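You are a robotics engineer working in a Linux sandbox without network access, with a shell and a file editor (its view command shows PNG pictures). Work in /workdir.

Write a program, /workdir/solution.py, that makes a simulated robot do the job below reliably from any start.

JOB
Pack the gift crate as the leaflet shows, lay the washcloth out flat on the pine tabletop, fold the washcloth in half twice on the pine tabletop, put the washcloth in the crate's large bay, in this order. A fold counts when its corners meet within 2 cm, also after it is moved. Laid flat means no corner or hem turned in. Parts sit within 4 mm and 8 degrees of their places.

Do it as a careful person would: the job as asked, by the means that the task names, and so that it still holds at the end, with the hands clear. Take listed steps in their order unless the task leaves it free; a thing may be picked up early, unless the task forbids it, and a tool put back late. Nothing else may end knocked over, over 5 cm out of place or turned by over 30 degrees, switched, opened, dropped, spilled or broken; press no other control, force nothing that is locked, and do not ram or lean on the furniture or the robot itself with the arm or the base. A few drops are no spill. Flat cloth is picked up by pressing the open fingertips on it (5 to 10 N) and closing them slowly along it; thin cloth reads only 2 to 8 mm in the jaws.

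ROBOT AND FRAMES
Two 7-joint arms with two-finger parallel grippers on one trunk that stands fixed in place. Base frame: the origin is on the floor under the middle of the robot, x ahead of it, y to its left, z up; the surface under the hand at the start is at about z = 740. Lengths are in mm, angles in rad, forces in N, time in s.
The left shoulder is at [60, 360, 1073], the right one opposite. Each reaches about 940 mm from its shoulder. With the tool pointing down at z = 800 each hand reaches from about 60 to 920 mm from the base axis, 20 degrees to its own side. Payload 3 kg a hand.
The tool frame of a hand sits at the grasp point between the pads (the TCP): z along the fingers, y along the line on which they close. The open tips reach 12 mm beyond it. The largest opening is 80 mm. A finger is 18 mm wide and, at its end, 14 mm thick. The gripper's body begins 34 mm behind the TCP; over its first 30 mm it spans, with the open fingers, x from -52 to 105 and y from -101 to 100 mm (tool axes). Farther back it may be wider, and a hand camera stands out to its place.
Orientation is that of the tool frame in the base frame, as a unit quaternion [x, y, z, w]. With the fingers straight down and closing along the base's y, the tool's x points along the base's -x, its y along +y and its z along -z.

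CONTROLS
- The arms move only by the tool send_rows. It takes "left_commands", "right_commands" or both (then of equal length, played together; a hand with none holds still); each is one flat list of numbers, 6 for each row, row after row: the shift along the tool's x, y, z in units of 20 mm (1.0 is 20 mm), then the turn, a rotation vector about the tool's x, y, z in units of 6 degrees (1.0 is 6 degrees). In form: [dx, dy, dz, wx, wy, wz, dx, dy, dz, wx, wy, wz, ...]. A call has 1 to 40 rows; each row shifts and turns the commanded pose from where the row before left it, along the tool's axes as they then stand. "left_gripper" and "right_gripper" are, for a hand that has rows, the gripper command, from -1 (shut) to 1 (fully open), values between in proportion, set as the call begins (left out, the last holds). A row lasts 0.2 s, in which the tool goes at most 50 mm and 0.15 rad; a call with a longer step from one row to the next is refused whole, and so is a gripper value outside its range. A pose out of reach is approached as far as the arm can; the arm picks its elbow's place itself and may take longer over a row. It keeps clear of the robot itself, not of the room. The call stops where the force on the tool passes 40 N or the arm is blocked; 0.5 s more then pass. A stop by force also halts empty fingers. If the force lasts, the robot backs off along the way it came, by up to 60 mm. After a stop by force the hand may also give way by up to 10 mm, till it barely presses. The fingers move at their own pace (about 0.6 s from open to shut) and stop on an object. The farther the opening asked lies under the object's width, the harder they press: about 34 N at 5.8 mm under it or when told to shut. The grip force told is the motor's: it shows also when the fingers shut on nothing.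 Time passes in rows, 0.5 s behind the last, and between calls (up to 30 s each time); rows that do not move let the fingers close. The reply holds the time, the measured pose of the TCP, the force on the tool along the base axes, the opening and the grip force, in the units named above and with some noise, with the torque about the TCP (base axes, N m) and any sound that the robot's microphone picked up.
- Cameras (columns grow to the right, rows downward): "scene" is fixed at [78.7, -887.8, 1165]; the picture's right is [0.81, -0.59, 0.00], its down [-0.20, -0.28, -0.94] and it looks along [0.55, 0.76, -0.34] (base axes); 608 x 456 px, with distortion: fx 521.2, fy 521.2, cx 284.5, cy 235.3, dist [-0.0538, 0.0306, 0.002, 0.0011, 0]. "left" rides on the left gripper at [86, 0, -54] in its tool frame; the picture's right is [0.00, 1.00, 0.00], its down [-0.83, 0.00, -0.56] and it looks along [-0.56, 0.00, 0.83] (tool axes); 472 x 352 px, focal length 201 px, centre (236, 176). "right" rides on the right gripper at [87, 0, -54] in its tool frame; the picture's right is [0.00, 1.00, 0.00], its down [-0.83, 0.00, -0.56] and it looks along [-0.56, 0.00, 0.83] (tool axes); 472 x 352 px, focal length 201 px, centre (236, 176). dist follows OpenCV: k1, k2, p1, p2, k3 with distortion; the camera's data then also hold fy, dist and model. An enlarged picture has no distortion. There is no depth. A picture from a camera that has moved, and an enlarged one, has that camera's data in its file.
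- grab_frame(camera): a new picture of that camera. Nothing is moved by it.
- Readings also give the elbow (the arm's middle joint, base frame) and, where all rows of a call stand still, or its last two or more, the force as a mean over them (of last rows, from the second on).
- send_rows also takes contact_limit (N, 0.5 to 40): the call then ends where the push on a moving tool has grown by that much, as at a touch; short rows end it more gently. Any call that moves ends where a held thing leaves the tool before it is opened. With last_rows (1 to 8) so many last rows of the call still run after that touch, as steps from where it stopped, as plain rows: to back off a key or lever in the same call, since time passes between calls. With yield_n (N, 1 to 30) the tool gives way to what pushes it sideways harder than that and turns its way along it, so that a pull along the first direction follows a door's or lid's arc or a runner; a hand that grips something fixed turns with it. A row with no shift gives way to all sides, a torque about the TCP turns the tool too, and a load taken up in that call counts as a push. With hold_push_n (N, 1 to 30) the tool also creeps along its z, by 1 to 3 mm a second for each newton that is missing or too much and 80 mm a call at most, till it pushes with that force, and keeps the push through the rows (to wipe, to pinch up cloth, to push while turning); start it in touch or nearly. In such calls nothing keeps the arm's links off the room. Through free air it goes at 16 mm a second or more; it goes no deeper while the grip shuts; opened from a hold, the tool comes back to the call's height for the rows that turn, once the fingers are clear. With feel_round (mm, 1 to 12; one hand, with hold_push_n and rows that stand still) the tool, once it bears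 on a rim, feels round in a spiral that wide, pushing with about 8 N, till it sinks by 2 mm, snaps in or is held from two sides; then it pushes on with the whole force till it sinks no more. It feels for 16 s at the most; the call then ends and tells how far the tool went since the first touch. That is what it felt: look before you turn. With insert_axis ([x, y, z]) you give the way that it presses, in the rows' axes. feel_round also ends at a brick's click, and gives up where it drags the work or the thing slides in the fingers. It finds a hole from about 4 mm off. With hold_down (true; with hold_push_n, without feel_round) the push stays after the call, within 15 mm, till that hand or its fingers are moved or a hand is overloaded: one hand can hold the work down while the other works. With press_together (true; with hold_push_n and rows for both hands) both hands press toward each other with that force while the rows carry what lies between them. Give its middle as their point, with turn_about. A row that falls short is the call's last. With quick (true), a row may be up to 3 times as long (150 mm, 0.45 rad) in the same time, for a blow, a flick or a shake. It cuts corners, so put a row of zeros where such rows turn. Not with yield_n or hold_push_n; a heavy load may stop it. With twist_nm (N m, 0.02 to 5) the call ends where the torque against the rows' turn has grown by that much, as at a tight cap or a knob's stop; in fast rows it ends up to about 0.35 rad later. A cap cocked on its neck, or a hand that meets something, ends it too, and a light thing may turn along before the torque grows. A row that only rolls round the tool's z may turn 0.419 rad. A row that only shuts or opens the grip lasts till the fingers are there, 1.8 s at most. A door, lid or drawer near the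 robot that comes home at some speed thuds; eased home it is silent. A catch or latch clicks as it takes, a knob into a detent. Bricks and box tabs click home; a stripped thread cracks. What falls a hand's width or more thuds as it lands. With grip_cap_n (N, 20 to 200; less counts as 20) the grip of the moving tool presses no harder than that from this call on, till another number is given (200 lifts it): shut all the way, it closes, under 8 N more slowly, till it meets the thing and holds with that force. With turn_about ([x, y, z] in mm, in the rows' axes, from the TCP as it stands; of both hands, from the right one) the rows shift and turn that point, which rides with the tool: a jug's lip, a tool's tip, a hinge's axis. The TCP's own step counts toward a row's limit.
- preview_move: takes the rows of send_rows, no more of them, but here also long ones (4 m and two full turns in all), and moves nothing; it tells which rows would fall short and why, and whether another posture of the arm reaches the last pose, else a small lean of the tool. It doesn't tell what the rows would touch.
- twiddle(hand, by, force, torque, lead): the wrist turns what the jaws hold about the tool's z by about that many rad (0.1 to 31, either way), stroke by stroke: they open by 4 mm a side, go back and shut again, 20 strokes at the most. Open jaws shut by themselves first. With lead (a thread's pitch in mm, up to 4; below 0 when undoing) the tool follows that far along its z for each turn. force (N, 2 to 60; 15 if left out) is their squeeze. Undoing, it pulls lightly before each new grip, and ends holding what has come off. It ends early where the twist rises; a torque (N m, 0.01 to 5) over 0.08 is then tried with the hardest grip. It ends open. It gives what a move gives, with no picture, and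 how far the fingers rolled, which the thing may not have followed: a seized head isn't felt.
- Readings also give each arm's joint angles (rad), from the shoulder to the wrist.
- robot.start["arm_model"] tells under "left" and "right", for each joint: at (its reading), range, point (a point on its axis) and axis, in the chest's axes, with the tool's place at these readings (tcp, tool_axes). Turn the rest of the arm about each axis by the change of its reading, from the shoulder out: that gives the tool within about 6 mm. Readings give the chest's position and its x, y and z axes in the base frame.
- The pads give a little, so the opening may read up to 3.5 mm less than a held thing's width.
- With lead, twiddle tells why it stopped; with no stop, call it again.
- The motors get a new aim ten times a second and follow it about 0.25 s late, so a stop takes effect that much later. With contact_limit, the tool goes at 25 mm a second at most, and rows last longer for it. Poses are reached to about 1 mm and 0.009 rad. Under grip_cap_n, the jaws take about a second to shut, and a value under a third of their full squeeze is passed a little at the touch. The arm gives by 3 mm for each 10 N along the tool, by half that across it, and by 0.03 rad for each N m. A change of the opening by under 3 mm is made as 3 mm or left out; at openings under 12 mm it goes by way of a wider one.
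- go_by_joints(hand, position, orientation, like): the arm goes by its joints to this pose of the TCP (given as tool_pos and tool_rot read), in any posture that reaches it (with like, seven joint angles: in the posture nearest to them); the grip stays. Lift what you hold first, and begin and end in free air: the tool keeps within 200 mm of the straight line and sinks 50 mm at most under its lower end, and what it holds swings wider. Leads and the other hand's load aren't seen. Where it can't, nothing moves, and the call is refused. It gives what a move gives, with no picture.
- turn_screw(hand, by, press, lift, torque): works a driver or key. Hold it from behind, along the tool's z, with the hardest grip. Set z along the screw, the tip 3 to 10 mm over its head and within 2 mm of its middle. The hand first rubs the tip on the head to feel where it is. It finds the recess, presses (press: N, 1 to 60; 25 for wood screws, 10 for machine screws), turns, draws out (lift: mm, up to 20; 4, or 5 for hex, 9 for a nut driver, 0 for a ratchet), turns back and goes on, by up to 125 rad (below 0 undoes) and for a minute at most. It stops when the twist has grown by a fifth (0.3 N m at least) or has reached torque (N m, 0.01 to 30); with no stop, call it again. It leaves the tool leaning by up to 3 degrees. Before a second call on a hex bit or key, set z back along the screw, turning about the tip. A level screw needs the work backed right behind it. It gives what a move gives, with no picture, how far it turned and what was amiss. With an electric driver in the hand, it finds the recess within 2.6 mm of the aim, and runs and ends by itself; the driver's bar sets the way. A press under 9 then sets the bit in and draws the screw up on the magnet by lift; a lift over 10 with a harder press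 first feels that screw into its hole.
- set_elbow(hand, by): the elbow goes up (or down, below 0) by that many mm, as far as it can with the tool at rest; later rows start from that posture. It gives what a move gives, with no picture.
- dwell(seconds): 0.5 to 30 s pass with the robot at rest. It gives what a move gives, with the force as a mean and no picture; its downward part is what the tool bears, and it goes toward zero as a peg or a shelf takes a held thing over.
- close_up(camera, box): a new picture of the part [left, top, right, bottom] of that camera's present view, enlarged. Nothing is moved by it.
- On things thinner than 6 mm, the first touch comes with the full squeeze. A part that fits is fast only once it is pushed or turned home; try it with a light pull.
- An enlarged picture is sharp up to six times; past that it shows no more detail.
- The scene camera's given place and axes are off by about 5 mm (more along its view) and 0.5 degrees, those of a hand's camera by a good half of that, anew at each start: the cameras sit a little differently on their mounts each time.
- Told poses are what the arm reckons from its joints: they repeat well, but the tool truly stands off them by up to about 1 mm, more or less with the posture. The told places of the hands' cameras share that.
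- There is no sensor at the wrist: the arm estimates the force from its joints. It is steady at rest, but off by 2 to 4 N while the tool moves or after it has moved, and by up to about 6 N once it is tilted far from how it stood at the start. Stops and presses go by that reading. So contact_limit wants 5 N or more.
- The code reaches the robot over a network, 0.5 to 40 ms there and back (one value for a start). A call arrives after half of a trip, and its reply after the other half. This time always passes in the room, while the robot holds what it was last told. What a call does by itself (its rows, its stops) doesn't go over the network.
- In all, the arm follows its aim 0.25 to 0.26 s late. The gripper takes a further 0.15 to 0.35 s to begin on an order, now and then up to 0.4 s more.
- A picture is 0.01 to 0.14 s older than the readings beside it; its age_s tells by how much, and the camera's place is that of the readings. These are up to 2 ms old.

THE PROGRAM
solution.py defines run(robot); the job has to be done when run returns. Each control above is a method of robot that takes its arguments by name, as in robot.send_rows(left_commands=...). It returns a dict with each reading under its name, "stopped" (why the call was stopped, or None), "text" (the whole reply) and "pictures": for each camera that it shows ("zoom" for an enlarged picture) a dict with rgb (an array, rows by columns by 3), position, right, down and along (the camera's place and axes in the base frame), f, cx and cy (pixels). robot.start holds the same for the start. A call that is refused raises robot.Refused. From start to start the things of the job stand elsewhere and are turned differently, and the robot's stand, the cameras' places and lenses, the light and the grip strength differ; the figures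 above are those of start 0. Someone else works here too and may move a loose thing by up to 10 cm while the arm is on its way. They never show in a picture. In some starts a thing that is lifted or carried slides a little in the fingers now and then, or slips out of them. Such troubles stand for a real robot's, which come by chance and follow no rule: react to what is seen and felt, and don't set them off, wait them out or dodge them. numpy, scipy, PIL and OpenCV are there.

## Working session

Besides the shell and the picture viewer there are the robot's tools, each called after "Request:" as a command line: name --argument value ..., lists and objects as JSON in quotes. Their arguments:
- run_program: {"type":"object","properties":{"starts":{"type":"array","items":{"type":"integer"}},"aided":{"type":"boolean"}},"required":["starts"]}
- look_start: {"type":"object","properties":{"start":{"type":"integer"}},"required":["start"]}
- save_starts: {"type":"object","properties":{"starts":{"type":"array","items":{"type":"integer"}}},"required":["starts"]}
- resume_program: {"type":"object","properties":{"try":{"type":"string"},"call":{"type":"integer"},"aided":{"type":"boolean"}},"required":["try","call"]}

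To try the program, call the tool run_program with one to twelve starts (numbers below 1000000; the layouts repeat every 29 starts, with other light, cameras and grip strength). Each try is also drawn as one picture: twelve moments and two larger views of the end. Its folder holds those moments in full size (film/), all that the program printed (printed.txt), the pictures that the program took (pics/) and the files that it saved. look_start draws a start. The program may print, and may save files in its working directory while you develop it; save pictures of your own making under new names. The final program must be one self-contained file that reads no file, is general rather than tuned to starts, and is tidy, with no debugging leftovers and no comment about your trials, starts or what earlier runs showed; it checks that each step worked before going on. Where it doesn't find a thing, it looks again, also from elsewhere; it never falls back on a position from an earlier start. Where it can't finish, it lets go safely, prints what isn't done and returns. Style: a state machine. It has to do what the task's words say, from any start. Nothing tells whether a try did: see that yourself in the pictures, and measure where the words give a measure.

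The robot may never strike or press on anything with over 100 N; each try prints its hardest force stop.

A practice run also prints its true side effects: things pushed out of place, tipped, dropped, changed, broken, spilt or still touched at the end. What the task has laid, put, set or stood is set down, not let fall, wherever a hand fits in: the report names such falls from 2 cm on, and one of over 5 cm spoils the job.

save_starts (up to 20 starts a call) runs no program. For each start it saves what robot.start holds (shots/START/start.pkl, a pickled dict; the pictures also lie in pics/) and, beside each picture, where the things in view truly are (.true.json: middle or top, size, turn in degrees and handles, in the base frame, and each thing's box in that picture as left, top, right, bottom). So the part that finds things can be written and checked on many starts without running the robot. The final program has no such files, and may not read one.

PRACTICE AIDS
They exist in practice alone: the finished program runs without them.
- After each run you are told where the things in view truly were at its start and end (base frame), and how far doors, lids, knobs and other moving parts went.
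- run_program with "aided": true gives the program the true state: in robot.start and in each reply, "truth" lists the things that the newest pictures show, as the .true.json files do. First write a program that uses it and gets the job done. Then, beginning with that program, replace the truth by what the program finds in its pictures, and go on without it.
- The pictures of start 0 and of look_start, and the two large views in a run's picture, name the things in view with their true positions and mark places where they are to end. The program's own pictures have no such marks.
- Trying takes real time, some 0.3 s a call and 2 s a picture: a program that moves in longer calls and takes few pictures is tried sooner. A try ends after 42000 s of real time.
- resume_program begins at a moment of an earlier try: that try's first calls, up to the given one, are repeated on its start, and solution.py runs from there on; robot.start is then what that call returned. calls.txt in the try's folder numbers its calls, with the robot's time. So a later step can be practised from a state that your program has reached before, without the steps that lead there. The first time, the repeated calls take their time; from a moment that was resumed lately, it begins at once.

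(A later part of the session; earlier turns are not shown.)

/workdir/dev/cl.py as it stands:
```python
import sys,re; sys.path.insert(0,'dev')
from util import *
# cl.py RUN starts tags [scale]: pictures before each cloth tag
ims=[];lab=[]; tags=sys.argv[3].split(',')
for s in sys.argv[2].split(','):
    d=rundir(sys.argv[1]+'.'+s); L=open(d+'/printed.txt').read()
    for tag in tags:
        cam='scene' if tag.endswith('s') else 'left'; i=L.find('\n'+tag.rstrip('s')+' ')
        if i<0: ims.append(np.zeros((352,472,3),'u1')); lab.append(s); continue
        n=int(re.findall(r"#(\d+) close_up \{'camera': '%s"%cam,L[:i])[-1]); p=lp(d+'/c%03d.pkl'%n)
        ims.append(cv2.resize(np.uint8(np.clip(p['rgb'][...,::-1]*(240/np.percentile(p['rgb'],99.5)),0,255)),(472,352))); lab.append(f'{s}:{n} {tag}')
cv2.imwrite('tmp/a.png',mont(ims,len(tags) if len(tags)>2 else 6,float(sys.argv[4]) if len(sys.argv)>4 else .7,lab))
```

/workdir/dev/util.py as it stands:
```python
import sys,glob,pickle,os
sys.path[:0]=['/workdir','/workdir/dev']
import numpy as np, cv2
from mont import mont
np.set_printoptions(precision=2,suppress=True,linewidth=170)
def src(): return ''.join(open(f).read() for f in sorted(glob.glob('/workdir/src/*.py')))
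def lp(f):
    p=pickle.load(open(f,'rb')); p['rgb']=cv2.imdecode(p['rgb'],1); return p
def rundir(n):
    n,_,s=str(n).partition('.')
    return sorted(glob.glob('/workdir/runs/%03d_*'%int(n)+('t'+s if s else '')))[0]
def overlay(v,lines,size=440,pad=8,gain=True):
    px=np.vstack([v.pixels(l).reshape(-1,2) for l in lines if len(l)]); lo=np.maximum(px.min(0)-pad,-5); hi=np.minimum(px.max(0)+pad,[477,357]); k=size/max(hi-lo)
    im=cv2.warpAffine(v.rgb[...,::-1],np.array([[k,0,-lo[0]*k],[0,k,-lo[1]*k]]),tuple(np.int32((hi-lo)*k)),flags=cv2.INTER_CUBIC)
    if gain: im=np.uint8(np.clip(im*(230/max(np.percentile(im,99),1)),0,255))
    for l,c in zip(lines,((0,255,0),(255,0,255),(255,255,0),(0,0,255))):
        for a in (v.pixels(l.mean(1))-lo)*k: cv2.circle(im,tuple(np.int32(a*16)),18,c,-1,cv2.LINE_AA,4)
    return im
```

```bash
cd /workdir; cat src/h_cloth.py
```

```text
# ---------------------------------------------------------------- handling the washcloth

class Cloth:
    """The ways of looking at the washcloth, pushing it about and taking hold of it."""
    LEANS = sorted(itertools.product(range(-45, 46, 5), repeat=2), key=np.linalg.norm)
    SIGNS = {"right": -1, "left": 1}
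    OVERHANG = 31.0     # beyond the table's left edge, for a grip on its two faces

    def __init__(self, scene):
        self.scene, self.arms, self.crate = scene, scene.arms, scene.crate
        skin = Gripper.skin(60)
        self.body = skin[skin[:, 2] <= -34]

    @property
    def table(self):
        return self.scene.table

    def room(self, pose):
        return clearance(pose.place(self.body), self.scene.bodies()).min()

    def stance(self, hand, xy, height, yaw, level=False):
        """The most upright pose in reach that keeps the hand's body clear, or None; `level` keeps both tips as high."""
        poses = (Pose(at(xy, height), yaw, heading(yaw) * pitch + heading(yaw + 90) * roll)
                 for pitch, roll in self.LEANS if not (level and roll))
        return next((pose for pose in poses if reach_left(hand, pose) >= 0 and self.room(pose) > 7), None)

    def lead(self, paths, **options):
        """Move the hands along their paths, all the way."""
        if any(pose is None for path in paths.values() for pose in path):
            raise Trouble("the washcloth is out of reach")
        stopped = self.arms.move(paths, **options)
        if stopped:
            raise Trouble(f"a move with the washcloth fell short: {stopped}")

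    def approach(self, poses, gap):
        """Bring the hands over everything and down to these poses."""
        skin, bodies = Gripper.skin(80), self.scene.bodies()

        def way(hand, pose):
            now = self.arms.pose(hand).raised_to(max(100.0, self.arms.height(hand)))
            return [now] + route(now, pose.raised_to(100), skin, bodies)

        self.lead({hand: way(hand, pose) if pose else [None] for hand, pose in poses.items()}, gap=gap)
        self.lead({hand: [pose.shifted(UP * 25), pose] for hand, pose in poses.items()}, step=[46, 20])

    def look_from(self, xy, height):
        """Put the left hand's camera straight above the place."""
        now, pose = self.arms.pose("left"), Pose(at(xy, height), 0, (-14, 0))
        pose = pose.shifted(-(pose.rot @ CAMERA)[:2])
        pose = leaned_to_reach("left", pose.shifted((max(0.0, 420 - pose.pos[0]), 0)))
        self.lead({"left": [now.raised_to(max(130.0, self.arms.height("left"))), pose]}, gap=80, rest=1)
        self.arms.relax("left")

    def outline(self, low, high, height=3.0):
        view = self.arms.look("left", rectangle((low + high) / 2, (high - low) / 2, TABLE_Z + height))
        return Shape(view, self.scene.white["left"], Grid(low, high, np.max(high - low) / 450), height)

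    def survey(self, height=3.0):
        """Find the washcloth, from more than one place if need be, and take its outline from above."""
        table, trouble = self.table, None
        grid = Grid((table.near - 80, table.right), (table.near + 620, table.left + 80), 2.0)
        for ahead, aside in ((140, 200), (300, 200), (140, 480)):
            self.look_from((table.near + ahead, table.left - aside), 320)
            try:
                line = Shape(self.arms.look("left"), self.scene.white["left"], grid, height).line
                return self.outline(line.min(0) - 25, line.max(0) + 25, height)
            except Trouble as unseen:
                trouble = unseen
        raise trouble

    def corner_at(self, xy, height):
        """Measure a corner that is about here from straight above."""
        self.look_from(xy, 190)
        corner = self.outline(np.subtract(xy, 110), np.add(xy, 110), height).corner_near(xy)
        if corner is None or np.linalg.norm(corner.tip - xy) > 40:
            raise Trouble("the washcloth's corner is not where it should be")
        return corner.tip

    def slide(self, start, end, yaw=0.0, turn=0.0, gap=80, height=21.0):
        """Press on the cloth with the left fingertips and slide it over the table."""
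        pose = self.stance("left", start, height, yaw, level=True) or Pose(at(start, height), yaw)
        self.approach({"left": pose}, gap)
        self.arms.wait("left", 4, hold_push_n=7)
        pose = self.arms.pose("left")
        self.lead({"left": [Pose(np.r_[end, pose.pos[2]], yaw + turn, heading(yaw + turn) * (pose.lean @ heading(yaw)))]},
                  step=14, hold_push_n=7)

    def pinch(self, poses, gap, push, rows=4):
        """Press the open fingertips down and close them on the cloth."""
        self.approach(poses, gap)
        self.arms.wait(list(poses), rows, hold_push_n=push)
        if self.arms.wait(list(poses), hold_push_n=push, gap=0, grip_cap_n=200):
            self.arms.wait(list(poses), gap=0)      # a stop halts the fingers halfway
        self.check_hold(poses)

    def holds(self, hand, least=1.0):
        return least < self.arms.gap(hand) < 27

    def check_hold(self, hands, least=1.0):
        for hand in hands:
            if not self.holds(hand, least):
                raise Trouble(f"the {hand} hand has no proper hold of the washcloth")

    def grip_faces(self, x, layers):
        """Take what hangs over the table's left edge between the left jaws, one above and one below."""
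        grip = Pose(at((x, self.table.left + TIP + 5), 2.0 * layers), 0, (0, -90))
        beside = grip.shifted((0, 34))
        while reach_left("left", beside) < 0 and beside.pos[0] > x - 100:
            beside = beside.shifted((-10, 0))
        over = Pose(beside.pos + (0, -10, 150), 0, (0, -45))
        self.lead({"left": [over, beside.shifted(UP * 60), beside, grip.shifted((0, 10))]}, step=[46, 46, 30, 20], gap=80)
        if self.arms.move({"left": grip}, step=5, contact_limit=9):
            self.arms.move({"left": self.arms.pose("left").shifted((0, 5))})
        self.arms.wait("left", gap=0, grip_cap_n=200)
        self.check_hold(["left"], 2.5 * layers - 1.3)

    def withdraw(self, hands):
        """Open the hands and take them clear."""
        self.arms.wait(hands, 2, gap=60)
        back = {hand: self.arms.pose(hand).shifted(-30 * self.arms.pose(hand).rot[:, 2]) for hand in hands}
        self.arms.move({hand: [pose, pose.raised_to(max(160.0, pose.pos[2] - TABLE_Z))] for hand, pose in back.items()})
        if "right" in hands:
            self.scene.park("right")
        elif self.holds("right"):
            self.arms.move({"left": self.arms.pose("left").shifted((0, 120))})

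    def let_go(self):
        """Lower what the hands still hold onto the table, and take them clear."""
        holding = [hand for hand in HANDS if self.holds(hand) and self.arms.height(hand) > 70]
        if len(holding) < 2:
            self.withdraw([hand for hand in HANDS if hand not in holding])
        if holding:
            aside = 0.0 if "right" in holding else self.table.left - 200 - self.arms.pose("left").pos[1]
            over = {hand: self.arms.pose(hand).raised_to(max(250.0, self.arms.height(hand))) for hand in holding}
            ahead = max(self.table.near + 150, 560.0)
            self.arms.move({hand: [pose, pose.shifted((0, aside)),
                                   self.stance(hand, (ahead, pose.pos[1] + aside), 55, pose.yaw) or pose.raised_to(70)]
                            for hand, pose in over.items()}, step=25)
            self.withdraw(holding)


class Folder(Cloth):
    """The steps that lay the washcloth flat, fold it twice and put it in the bay."""
    INSET = 28.0        # from a corner's tip to the pinch
    GRIP_FROM_CORNER = 60.0
    FARTHEST = 830.0    # the x that the left hand reaches on the table
    FLIP_SHIFT = -6.0
    FLIP = ((122, 45, -75), (80, 92, -50), (25, 150, -10), (-45, 190, 25), (-100, 222, 38), (-100, 223, 38),
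            (-50, 175, 30), (10, 138, 10), (-75, 100, 25), (-122, 55, 30), (-136, 35, 30))
    STOW = ((-115, 195, -45), (-110, 160, -45), (-50, 120, -45), (5, 95, -45), (30, 72, -45), (42, 57, -45))

    def __init__(self, scene):
        super().__init__(scene)
        self.laid_ends = None   # where the hands last left what they took for a hem; None while it lies in a heap
        self.twist = 0.0        # how far the packet has still to be turned before it is stowed

    def crate_side(self):
        return placed(rectangle((0, 0), Crate.HALF, 0.0), self.crate.spot)[:, 1].max()

    def lane(self):
        """The line along which both hands lay the cloth down: as far from the crate as the right hand's reach allows."""
        far = max(self.table.near, 370) + SIDE
        lanes = self.table.left - np.arange(175.0, 206.0, 10.0)
        return next((y for y in lanes if self.stance("right", (far, y - 120), 25, 90)), lanes[-1])

    def abreast(self, stops, lane, span, yaws):
        """Paths for the two hands, side by side through the stops (x, height)."""
        return {hand: [self.stance(hand, (x, lane + sign * span / 2), height, yaws[hand]) for x, height in stops]
                for hand, sign in self.SIGNS.items()}

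    def farthest(self, x, y, height, yaw):
        """The largest x up to the given one that the right hand reaches."""
        return next((x - back for back in range(0, 200, 10) if self.stance("right", (x - back, y), height, yaw)), x)

    def release(self, hands, gap, sweep):
        self.arms.wait(hands, 2, gap=gap)
        poses = {hand: leaned_to_reach(hand, self.arms.pose(hand).shifted(sweep), 20) for hand in hands}
        dips = {hand: UP * 0.6 * gap * abs(pose.rot[2, 1]) for hand, pose in poses.items()}     # of the lower fingertip
        self.arms.move({hand: [self.arms.pose(hand).shifted(dips[hand] / 2), pose.shifted(dips[hand]), pose.raised_to(160)]
                        for hand, pose in poses.items()}, step=[15, 15, 40])
        self.scene.park("right")

    def corner_grip(self, hand, corner):
        """The pose that straddles a corner, and the yaw with which the hand then lays it down as a far corner."""
        liked, low_high = (100, -150)[hand == "left"], yaw_range(hand, corner.tip)
        for yaw in sorted(allowed_yaws(hand, corner.tip, corner.inward, 180), key=lambda yaw: abs(yaw - liked)):
            pose = self.stance(hand, corner.tip + self.INSET * heading(corner.inward), 18, yaw, level=True)
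            last = yaw + wrap(-135 * self.SIGNS[hand] - corner.inward)
            if pose and low_high[0] < last < low_high[1]:
                return pose, last
        return None, None

    def shake_out(self, shape):
        """Let the cloth hang from its trailing tip and lay it down again, till it has hung from one corner alone."""
        begin = np.array([max(self.table.near + 60, 400), self.crate_side() + 90])
        end = np.array([min(begin[0] + 290, self.FARTHEST - 20), self.table.left - 50])
        held = shape.middle
        for _ in range(4):
            corners = sorted((corner for corner in shape.corners() if corner.tip[1] > self.crate_side() + 35),
                             key=lambda corner: 12 * min(corner.flaw, 7.0) - np.linalg.norm(corner.tip - held))
            grips = [self.corner_grip("left", corner) for corner in corners]
            pose, yaw = next((grip for grip in grips if grip[0]), (self.stance("left", shape.middle, 36, -90), -90))
            self.pinch({"left": pose}, 66, 6, 12)
            path = [self.stance("left", begin + (end - begin) * share, height, yaw)
                    for share, height in ((0.3, 420), (0, 420), (0.8, 80), (1, 50))]
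            self.lead({"left": [pose.raised_to(240)] + path}, step=[36, 36, 25, 28, 20])
            single, held = self.arms.gap("left") < 5, end
            self.release(["left"], 80, (8, 8, 25))
            shape = self.survey()
            if single and np.linalg.norm(shape.line - end, axis=1).max() > 1.1 * SIDE:
                break
        self.laid_ends = []
        return shape

    def is_handy(self, right, left, span, abreast):
        """Whether the ends lie so far apart, and so far abreast, and the right hand reaches its own."""
        apart = left.tip - right.tip
        return np.linalg.norm(apart) > span and apart[1] > abreast and self.corner_grip("right", right)[0] is not None

    def offer_hem(self, shape):
        """Choose a hem and arrange it so that each hand can take one end; returns the ends."""
        heap, crumpled = self.laid_ends is None, shape.is_crumpled()
        right, left = shape.slack_hem() if heap else shape.taut_hem(self.laid_ends)
        ahead, aside, best_facing = (200, 180, -20) if crumpled else (110, 140, -45)
        middle = np.array([max(self.table.near + ahead, 450), self.table.left - aside])
        for _ in range(4):
            facing = wrap(bearing(left.tip - right.tip) - 90)
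            if abs(facing + 30) <= 70 and (crumpled or self.is_handy(right, left, 240, 90)):
                break
            turn = np.clip(wrap(best_facing - facing), -100, 100)
            self.slide(shape.middle, middle, -turn / 2 - 45, turn)
            places = middle + ([right.tip, left.tip] - shape.middle) @ about_z(turn)[:2, :2].T
            shape = self.survey()
            right, left = shape.pair_near(places)
        if crumpled and not self.is_handy(right, left, 0.9 * SIDE, 110):
            handy = np.array([max(self.table.near + 50, 400), self.crate_side() + 76])
            yaw = min(allowed_yaws("left", right.tip, right.inward, 180), key=lambda yaw: abs(yaw + 60))
            self.slide(right.tip + 26 * heading(right.inward), handy, yaw, -115 - yaw, gap=4)
            shape, tip = self.survey(), handy + self.INSET * heading(-115)
            if heap:
                right, left = shape.corner_near(tip), shape.corner_near(left.tip, 40)
            else:
                right, left = shape.pair_near(np.array([tip, tip + SIDE * unit(left.tip - tip)]))
        if not self.is_handy(right, left, 200, 30):
            raise Trouble("the hands cannot both get at the hem")
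        return right, left

    def take_hem(self, shape):
        """Pinch both ends of a hem; returns the yaws with which the hands hold it across the table."""
        right, left = self.offer_hem(shape)
        (right_pose, right_yaw), (left_pose, left_yaw) = self.corner_grip("right", right), self.corner_grip("left", left)
        if left_pose is None:
            self.laid_ends = [right.tip, left.tip]
        self.pinch({"left": left_pose}, 66, 5)
        aside = np.r_[15 * heading(bearing(left.tip - right.tip) + 100), 30]        # room for the other arm
        self.arms.move({"left": Pose(left_pose.pos + aside, left_pose.yaw, left_pose.lean + (0, -28))})
        self.pinch({"right": right_pose}, 64, 5)
        return {"right": right_yaw, "left": left_yaw}

    def span(self):
        return np.linalg.norm(self.arms.pose("left").pos - self.arms.pose("right").pos)

    def spread(self, shape):
        """Lift the cloth by one hem till it hangs free, and lay it down moving away from the robot."""
        yaws, lane, near = self.take_hem(shape), self.lane(), self.table.near
        slack, taut = (self.abreast([(max(near + 60, 420), 335)], lane, span, yaws)
                       for span in (min(self.span(), SIDE - 70), SIDE - 45))
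        self.lead({hand: [self.arms.pose(hand).raised_to(130)] + slack[hand] for hand in HANDS}, step=36)
        self.arms.move({hand: taut[hand][0] or slack[hand] for hand in HANDS}, step=4, contact_limit=8)
        self.check_hold(HANDS)
        span = self.span() - 4
        end = self.farthest(max(near, 410) + SIDE, lane - span / 2, 52, yaws["right"])
        begin = max(end - 350, near - 60, 360)
        stops = (begin, 325), (begin, 300), (begin + 40, 230), (end - 90, 75), (end - 20, 62), (end, 52)
        self.lead(self.abreast(stops, lane, span, yaws), step=[20, 8, 25, 25, 22, 15])
        self.laid_ends = [self.arms.pose(hand).pos[:2] for hand in self.SIGNS]
        self.release(HANDS, 80, (10, 0, 25))

    def smooth(self):
        """Draw the cloth out by its far hem till it lies flat and wholly on the table; returns its outline."""
        shape = self.survey()
        for _ in range(3):
            if shape.is_crumpled() and shape.line[:, 0].min() > self.table.near + 5:
                break
            far, rolled = shape.quad()[1:3].mean(0), SIDE - shape.sides()[[0, 2]].min()
            ahead = max(np.clip(3 * rolled - 20, 25, 70), self.table.near + 20 + SIDE - far[0])
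            aside = np.clip(0.0, self.crate_side() + 12 - shape.line[:, 1].min(), self.table.left - 8 - shape.line[:, 1].max())
            self.slide(far - (45, 0), (min(far[0] + ahead - 45, self.FARTHEST), far[1] + aside))
            shape = self.survey()
            if shape.is_flat() and self.table.holds(shape.line).all() or not shape.is_open():
                break
        if shape.is_open():
            self.laid_ends = []
        return shape

    def fold_once(self, shape):
        """Lift the flat cloth by the ends of its middle line, so that the halves hang together, and lay it down."""
        tips, near = shape.tips(), self.table.near
        halves = np.linalg.norm(tips[[1, 2]] - tips[[0, 3]], axis=1) / 2 + 2
        for _ in range(3):
            ends = [tips[far] + unit(tips[close] - tips[far]) * half for (close, far), half in zip(((0, 1), (3, 2)), halves)]
            across = unit(ends[1] - ends[0])
            places = {"right": ends[0] + 36 * across, "left": ends[1] - 36 * across}
            yaws = {"right": bearing(across), "left": bearing(across) - 180}
            back = next((back for back in range(0, 140, 10)
                         if self.stance("right", places["right"] - (back, 0), 20, yaws["right"], level=True)), 140)
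            if not back:
                break
            start = tips[[0, 3]].mean(0) + (max(45, near + back + 25 - tips[0, 0]), 0)
            self.slide(start, start - (back + 5, 0))
            tips = self.survey().tips()
        self.pinch({hand: self.stance(hand, places[hand], 20, yaws[hand], level=True) for hand in HANDS}, 46, 7)
        lane, span, yaws = self.lane(), np.linalg.norm(places["left"] - places["right"]), {"right": 90, "left": -90}
        end = self.farthest(max(near + 175, 590), lane - span / 2, 34, 90)
        begin = max(end - 230, near - 40, 365)
        graze = (145, 118) if begin > near - 30 else (115, 95)
        stops = (begin, 165), (begin + 10, graze[0]), (begin + 90, graze[1]), (end - 35, 48), (end, 34)
        paths = self.abreast(stops, lane, span, yaws)
        self.lead({hand: [self.arms.pose(hand).raised_to(150), paths[hand][0]] for hand in HANDS}, step=22, rest=3)
        self.lead({hand: paths[hand][1:] for hand in HANDS}, step=18)
        self.release(HANDS, 40, (45, 0, 4))

    def fold_twice(self, shape):
        """Take the strip's left end by its faces and turn it over onto the right end."""
        right, _, _, left = shape.tips()
        edge, half = self.table.left + self.OVERHANG, np.linalg.norm(left - right) / 2
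        x = np.clip(left[0], max(self.table.near + 18, 410), max(self.table.near + 18, 470))
        for _ in range(3):
            skew = bearing(left - right) - 90
            self.slide(left + 65 * heading(skew) - 80 * heading(skew + 90), (x + 65, edge - 80), skew - 90, -skew, 60, 26)
            right, left = self.corner_at((x, edge - 2 * half), 6.0), self.corner_at((x, edge), 0.0)
            if abs(left[1] - edge) < 8 and abs(left[0] - right[0]) < 15:
                break
        x = left[0] + self.GRIP_FROM_CORNER
        self.grip_faces(x, 2)
        shares = np.interp([aside for aside, _, _ in self.FLIP], (-122, 122), (1, 0))
        path = [Pose(at((x + (right[0] - left[0] + self.FLIP_SHIFT) * share, right[1] + SIDE / 2 + aside), height), 0, (0, lean))
                for share, (aside, height, lean) in zip(shares, self.FLIP)]
        self.lead({"left": [self.cleared(pose) for pose in path]}, step=20)
        self.arms.wait("left", gap=30)
        pose, self.twist = self.arms.pose("left"), -90.0
        self.arms.move({"left": [self.cleared(pose.shifted((0, -25, 12))), Pose(pose.pos + (0, -25, 130))]}, step=[10, 40])

    def cleared(self, pose):
        """The pose, raised as far as the hand's body needs to pass the crate."""
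        bodies = self.crate.solids() + self.crate.contents()
        while clearance(pose.place(self.body), bodies).min() < 2:
            pose = pose.shifted(UP * 3)
        return pose

    def stow(self, shape):
        """Turn the packet's open side over the table's edge, take it there, and draw it over the crate's wall into the bay."""
        quad, edge = shape.quad(), self.table.left + self.OVERHANG
        skew = bearing(quad[3] - quad[0]) - 90
        x, half = max(quad[0, 0], self.table.near + 28), SIDE / 4
        start = quad[0] + half * (heading(skew) + heading(skew + 90))
        self.slide(start, (x + half, edge - half), skew, self.twist - skew, 50, 36)
        self.twist = 0.0
        corner = self.corner_at((x, edge), 8.0)
        if abs(corner[1] - edge) > 7:
            self.slide(corner + (half, -half), (corner[0] + half, edge - half), -90, 0, 50, 36)
            corner = self.corner_at((corner[0], edge), 8.0)
        x = corner[0] + self.GRIP_FROM_CORNER
        self.grip_faces(x, 4)
        rise = [Pose(at((x, self.table.left + aside), height), 0, (0, lean))
                for aside, height, lean in ((10, 60, -85), (-20, 130, -75), (-100, 195, -70))]
        yaw, along = self.crate.spot[2], Crate.BAY[0] + self.GRIP_FROM_CORNER - half
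        path = [Pose(placed((along, aside, height), self.crate.spot), yaw, heading(yaw + 90) * lean)
                for aside, height, lean in self.STOW]
        self.lead({"left": rise + path[:1]}, step=25, rest=3)
        self.lead({"left": path[1:]}, step=16)
        self.arms.wait("left", gap=30)
        pose, aside = self.arms.pose("left"), np.r_[heading(yaw + 90), 0]
        self.arms.move({"left": [pose.shifted(20 * aside + 14 * UP), pose.shifted(35 * aside + 45 * UP),
                                 Pose(pose.pos + 35 * aside + 130 * UP, 0, (-14, 0))]}, step=[10, 15, 40])

    def view_bay(self):
        bay = placed(np.r_[Crate.BAY, 0.0], self.crate.spot)[:2]
        self.look_from(bay, 260)
        self.scene.sight_crate("left", 7.0)
        return self.outline(bay - 170, bay + 170, 22.0)

    def in_bay(self, shape):
        own = own_frame(np.pad(shape.line, ((0, 0), (0, 1))), self.crate.spot)[:, :2]
        return box_distance(own - Crate.BAY, Crate.BAY_HALF).max() < 4
```

```bash
cd /workdir && for d in runs/026*; do echo -n "${d: -3} "; grep -hE "^(FOLD1|FOLD2|TWIST|BAY)" $d/printed.txt | tr '\n' ' '; echo; done; cat dev/v1.py | head -30; cat dev/i5.py
```

```text
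204 FOLD1 [-7,5,5] [-6,0,5] top 25.0 FOLD2 [[-7,2,6],[-12,-7,11],[-7,-1,17]] max 14 top 36.0 TWIST [[3,8,5],[-6,13,10],[2,8,16]] max 14 top 35.0 BAY [[-1,1,6],[-7,2,11],[0,-10,17]] max 14 top 42.0 
239 
240 FOLD1 [-3,4,6] [-2,0,6] top 22.0 FOLD2 [[-4,2,6],[-7,-8,11],[-7,1,17]] max 11 top 38.0 TWIST [[3,4,7],[-4,10,10],[4,8,18]] max 11 top 33.0 BAY [[0,3,6],[-5,1,11],[2,-7,17]] max 11 top 45.0 
241 FOLD1 [-3,4,4] [0,2,6] top 26.0 FOLD2 [[-2,2,6],[-6,-10,12],[-6,8,18]] max 18 top 32.0 TWIST [[2,2,6],[-8,8,10],[10,9,16]] max 18 top 26.0 BAY [[-1,0,6],[-9,-4,10],[9,-5,16]] max 18 top 35.0 
242 FOLD1 [-3,7,3] [-2,0,6] top 18.0 FOLD2 [[-4,4,4],[-2,2,10],[-1,6,16]] max 6 top 48.0 TWIST [[5,3,8],[7,9,13],[14,10,19]] max 17 top 47.0 BAY [[2,-1,5],[3,-3,11],[9,-5,17]] max 10 top 52.0 
243 FOLD1 [-4,10,5] [-4,2,6] top 21.0 FOLD2 [[-4,5,4],[-6,-1,10],[-3,4,16]] max 6 top 43.0 TWIST [[6,4,5],[3,10,10],[10,6,17]] max 12 top 38.0 BAY [[2,-1,6],[-3,-4,10],[5,-9,16]] max 10 top 47.0 
244 FOLD1 [-6,6,6] [-7,2,5] top 29.0 FOLD2 [[-6,3,5],[-7,-6,12],[-2,1,17]] max 9 top 38.0 TWIST [[3,7,4],[17,20,7],[25,15,14]] max 29 top 35.0 BAY [[3,-1,6],[12,-2,11],[18,-10,17]] max 21 top 53.0 
245 
246 FOLD1 [-4,5,5] [-3,0,6] top 22.0 FOLD2 [[-4,5,5],[-7,-5,10],[-5,1,16]] max 10 top 42.0 TWIST [[3,3,6],[3,13,9],[8,9,16]] max 13 top 40.0 BAY [[-2,1,6],[-4,-4,11],[1,-9,17]] max 10 top 45.0 
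247 FOLD1 [-5,4,5] [-3,-2,5] top 27.0 FOLD2 [[-4,2,6],[-8,-9,12],[-11,3,17]] max 12 top 36.0 TWIST [[3,4,5],[-6,11,9],[7,13,13]] max 15 top 35.0 BAY [[1,0,5],[-9,-2,11],[4,-2,17]] max 13 top 37.0 
248 FOLD1 [-2,6,4] [-2,1,6] top 17.0 FOLD2 [[-2,3,5],[-5,-7,11],[-9,10,16]] max 17 top 29.0 TWIST [[3,2,6],[-5,6,11],[12,11,16]] max 18 top 27.0 BAY [[0,-1,6],[-7,-4,11],[9,-2,17]] max 16 top 36.0 
249 FOLD1 [-5,7,6] [-1,1,6] top 41.0 FOLD2 [[-4,5,6],[-5,-9,10],[-11,10,19]] max 20 top 46.0 TWIST [[6,4,4],[-7,7,8],[13,12,15]] max 21 top 29.0 BAY [[3,0,6],[-9,-6,11],[10,-3,19]] max 19 top 37.0 
def cloth_only(J):
    def skip():
        for p in J.scene.parts: p.packed=True
        J.confirm("pack the crate"); J.scene.park("right"); return J.spread
    skip.__name__='skip'; J.find_parts=skip
def fail_once(J,name):
    f=getattr(J,name); done=[]
    def g():
        r=f()
        if done: return r
        done.append(1); print('FORCED',name); J.shape=J.folder.survey(6.0); return J.shake_out
    g.__name__=name; setattr(J,name,g)
def time_limit(J,t):
    f=J.free_hands
    def free_hands(): return J.give_up if J.arms.now['time']>t else f()
    J.free_hands=free_hands
def variant(J,n):
    cloth_only(J); time_limit(J,480)
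    v={112:'A stow',131:'DR stow',73:'AR fold_twice',125:'D stow',58:'AR stow',117:'D stow',128:'DR stow',122:'A stow',121:'DR fold_once',118:'AR',124:'A fold_once',126:'DR stow'}[n].split(); print('VARIANT',v)
    if v[1:]: fail_once(J,v[1])
    if 'D' in v[0]: Folder.shake_yaw=lambda s,y:y+180 if y<-60 else y-180
    if 'R' in v[0]:
        Folder.FLIP_SHIFT=-1.0; gf=Cloth.grip_faces
        def g(s,x,n):
            gf(s,x,n)
            if n==4:
                s.lead({'left':[Pose(at((x,s.table.left+5),25),0,(0,-75)),Pose(at((x,s.table.left-15),42),0,(0,-45))]},step=15)
                s.arms.wait('left',2,gap=24); s.arms.wait('left',gap=0); s.check_hold(['left'],8.7); cloth_log(s.arms.robot,'REGRIP')
        Cloth.grip_faces=g
# corner offsets call by call from FOLD1 on
import glob,re,sys,numpy as np,ast
I=lambda a:','.join('%d'%v for v in a)
for s in sys.argv[2].split(','):
    d='runs/%s_start%s'%(sys.argv[1],s); c=O=None; o=[]; last=None
    for l in open(d+'/printed.txt'):
        m=re.match(r'  #(\d+) t\S+ L\[(\d+)\].*? g(\S+)',l)
        if m: call='%s[%s]g%.0f'%(m[1],m[2],float(m[3]))
        if l.startswith('        cloth'):
            c=np.array(ast.literal_eval(l.split()[1]))
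            if O is not None:
                k=c[O]; t=(I(k[1]-k[0]),I(k[2]-k[3]),I(k[3]-k[0]))
                if last is None or abs(k-last).max()>2: o.append('%s R%s L%s B%s'%(call,*t)); last=k
        if l.startswith('FOLD1'): q=np.argsort(c[:,1]); O=sorted(q[:2],key=lambda i:c[i,2])+sorted(q[2:],key=lambda i:-c[i,2])
    print(s,' | '.join(o))
```

```bash
cd /workdir && for s in 244 246 242 240 249; do echo == $s; grep BOUNDS runs/026_start$s/printed.txt; awk '/^FOLD2/{p=1} /^TWIST/{p=0} p' runs/026_start$s/printed.txt | grep -E "hold_push|^        cloth" | cut -c1-135 | head -4; done; for d in runs/022*; do echo -n "${d: -3} "; grep -hE "^(VARIANT|FOLD2|TWIST|REGRIP|BAY)" $d/printed.txt | head -5 | sed 's/ top.*//' | tr '\n' ' '; echo; done; python3 dev/cl.py 026 244,246,242,240,249,241 FOLD2,FOLD2s,BAY
```

```text
== 244
BOUNDS [ 343.2 -441.4  421.3  735.2    6.6]
        cloth [[460,143,755],[462,150,749],[468,147,743],[466,150,760]] 0.25 780.0 
  #198 t383.4 L[4] [530.6,222.3,775.4] y4.0 l[-0.0,0.3] F[-0.0,0.2,5.6] g50.2 hold_push_n=7
        cloth [[460,142,755],[462,150,749],[468,147,743],[466,150,760]] 0.25 779.0 
  #199 t386.3 L[12] [537.1,378.1,767.1] y-90.2 l[-0.0,-0.2] F[0.6,-4.4,5.4] g49.8 hold_push_n=7
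== 246
BOUNDS [ 493.2 -390.4  470.8  885.2   59.6]
        cloth [[509,193,754],[514,201,748],[518,196,744],[512,199,760]] 0.26 784.0 
  #215 t415.0 L[4] [576.0,275.3,769.6] y8.4 l[0.1,0.0] F[-1.1,-0.9,2.1] g49.8 hold_push_n=7
        cloth [[508,194,754],[514,201,749],[518,196,744],[512,200,760]] 0.26 784.0 
  #216 t417.9 L[12] [595.6,425.7,766.5] y-89.9 l[0.2,-0.1] F[-0.1,-3.8,7.7] g49.6 hold_push_n=7
== 242
BOUNDS [ 395.5 -391.5  470.2  787.5   58.5]
        cloth [[471,184,756],[470,186,751],[474,182,746],[471,189,763]] 0.26 786.0 
  #198 t381.9 L[4] [523.6,275.1,773.4] y16.1 l[0.1,-0.2] F[0.1,-2.0,3.4] g49.7 hold_push_n=7
        cloth [[470,184,757],[470,187,751],[474,182,746],[471,190,764]] 0.26 787.0 
  #199 t385.1 L[13] [547.1,425.5,770.4] y-90.0 l[-0.2,0.0] F[-2.0,-3.7,6.3] g49.5 hold_push_n=7
== 240
BOUNDS [ 443.7 -392.6  471.4  837.7   59.4]
  #197 t380.7 L[4] [534.0,275.3,767.6] y7.5 l[-0.2,-0.0] F[-0.7,-0.2,1.1] g49.3 hold_push_n=7
        cloth [[467,191,754],[470,200,749],[474,198,743],[468,199,760]] 0.27 779.0 
  #198 t383.9 L[12] [546.0,426.2,765.6] y-90.2 l[0.4,0.2] F[-2.4,-4.4,7.1] g49.3 hold_push_n=7
        cloth [[468,501,748],[475,495,744],[471,491,737],[476,498,756]] 0.25 778.0 
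== 249
BOUNDS [ 444.2 -340.9  519.   838.2  109.1]
  #232 t443.9 L[4] [536.9,307.5,769.2] y1.8 l[-0.1,-0.0] F[0.0,-1.1,2.3] g49.4 hold_push_n=7
        cloth [[469,234,753],[470,249,749],[474,243,743],[464,254,762]] 0.27 786.0 
  #233 t447.1 L[13] [547.3,474.3,767.0] y-89.9 l[0.1,0.1] F[-0.1,-3.7,7.5] g49.2 hold_push_n=7
        cloth [[474,544,748],[487,541,744],[480,537,739],[494,548,756]] 0.28 772.0 
112 VARIANT ['A', 'stow'] 
117 VARIANT ['D', 'stow'] FOLD2 [[-7,0,6],[-11,-2,12],[-2,-2,17]] max 11 TWIST [[0,8,7],[16,14,10],[19,7,21]] max 21 BAY [[0,0,6],[14,-4,12],[13,-15,18]] max 20 
118 VARIANT ['AR'] FOLD2 [[-4,4,4],[-1,3,9],[3,-1,15]] max 9 TWIST [[4,4,7],[14,8,12],[12,5,20]] max 16 REGRIP [[3,-2,8],[14,-5,17],[18,-16,26]] max 24 BAY [[1,0,6],[9,-7,10],[9,-11,16]] max 14 
121 VARIANT ['DR', 'fold_once'] FOLD2 [[-3,2,6],[-1,-8,12],[2,-2,18]] max 10 TWIST [[2,4,5],[-7,4,13],[-1,1,20]] max 9 REGRIP [[1,0,7],[-11,-9,17],[-1,-17,25]] max 17 BAY [[2,1,6],[-10,-10,11],[-3,-13,17]] max 16 
122 VARIANT ['A', 'stow'] FOLD2 [[-1,0,7],[-3,-4,13],[3,0,21]] max 7 TWIST [[-1,3,9],[6,11,9],[9,6,21]] max 13 BAY [[0,1,10],[6,3,13],[8,-8,20]] max 12 
124 VARIANT ['A', 'fold_once'] 
125 VARIANT ['D', 'stow'] FOLD2 [[-3,3,5],[-9,-5,11],[-8,9,17]] max 14 TWIST [[2,4,7],[-5,12,10],[11,13,16]] max 17 BAY [[1,-1,6],[-6,-1,12],[11,-2,17]] max 17 
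126 VARIANT ['DR', 'stow'] FOLD2 [[-1,4,6],[2,-12,11],[-3,7,18]] max 20 TWIST [[4,3,8],[-10,2,15],[8,6,20]] max 18 REGRIP [[3,-3,6],[-10,-6,9],[10,-16,22]] max 22 BAY [[1,-1,6],[-14,-14,9],[4,-12,16]] max 20 
128 VARIANT ['DR', 'stow'] FOLD2 [[-8,4,6],[-7,-1,12],[-2,8,18]] max 10 TWIST [[4,8,3],[-1,9,9],[10,4,17]] max 12 REGRIP [[2,2,11],[0,-6,23],[12,-13,23]] max 18 BAY [[-1,0,6],[-4,-4,12],[6,-12,18]] max 14 
131 VARIANT ['DR', 'stow'] 
t58 VARIANT ['AR', 'stow'] FOLD2 [[-8,1,5],[-8,-1,11],[1,-2,18]] max 9 TWIST [[1,7,2],[0,11,13],[2,3,22]] max 11 REGRIP [[-1,4,9],[-1,-15,35],[4,-24,35]] max 28 BAY [[-1,2,6],[-3,-4,11],[-2,-15,18]] max 17 
t73 VARIANT ['AR', 'fold_twice'] 
```

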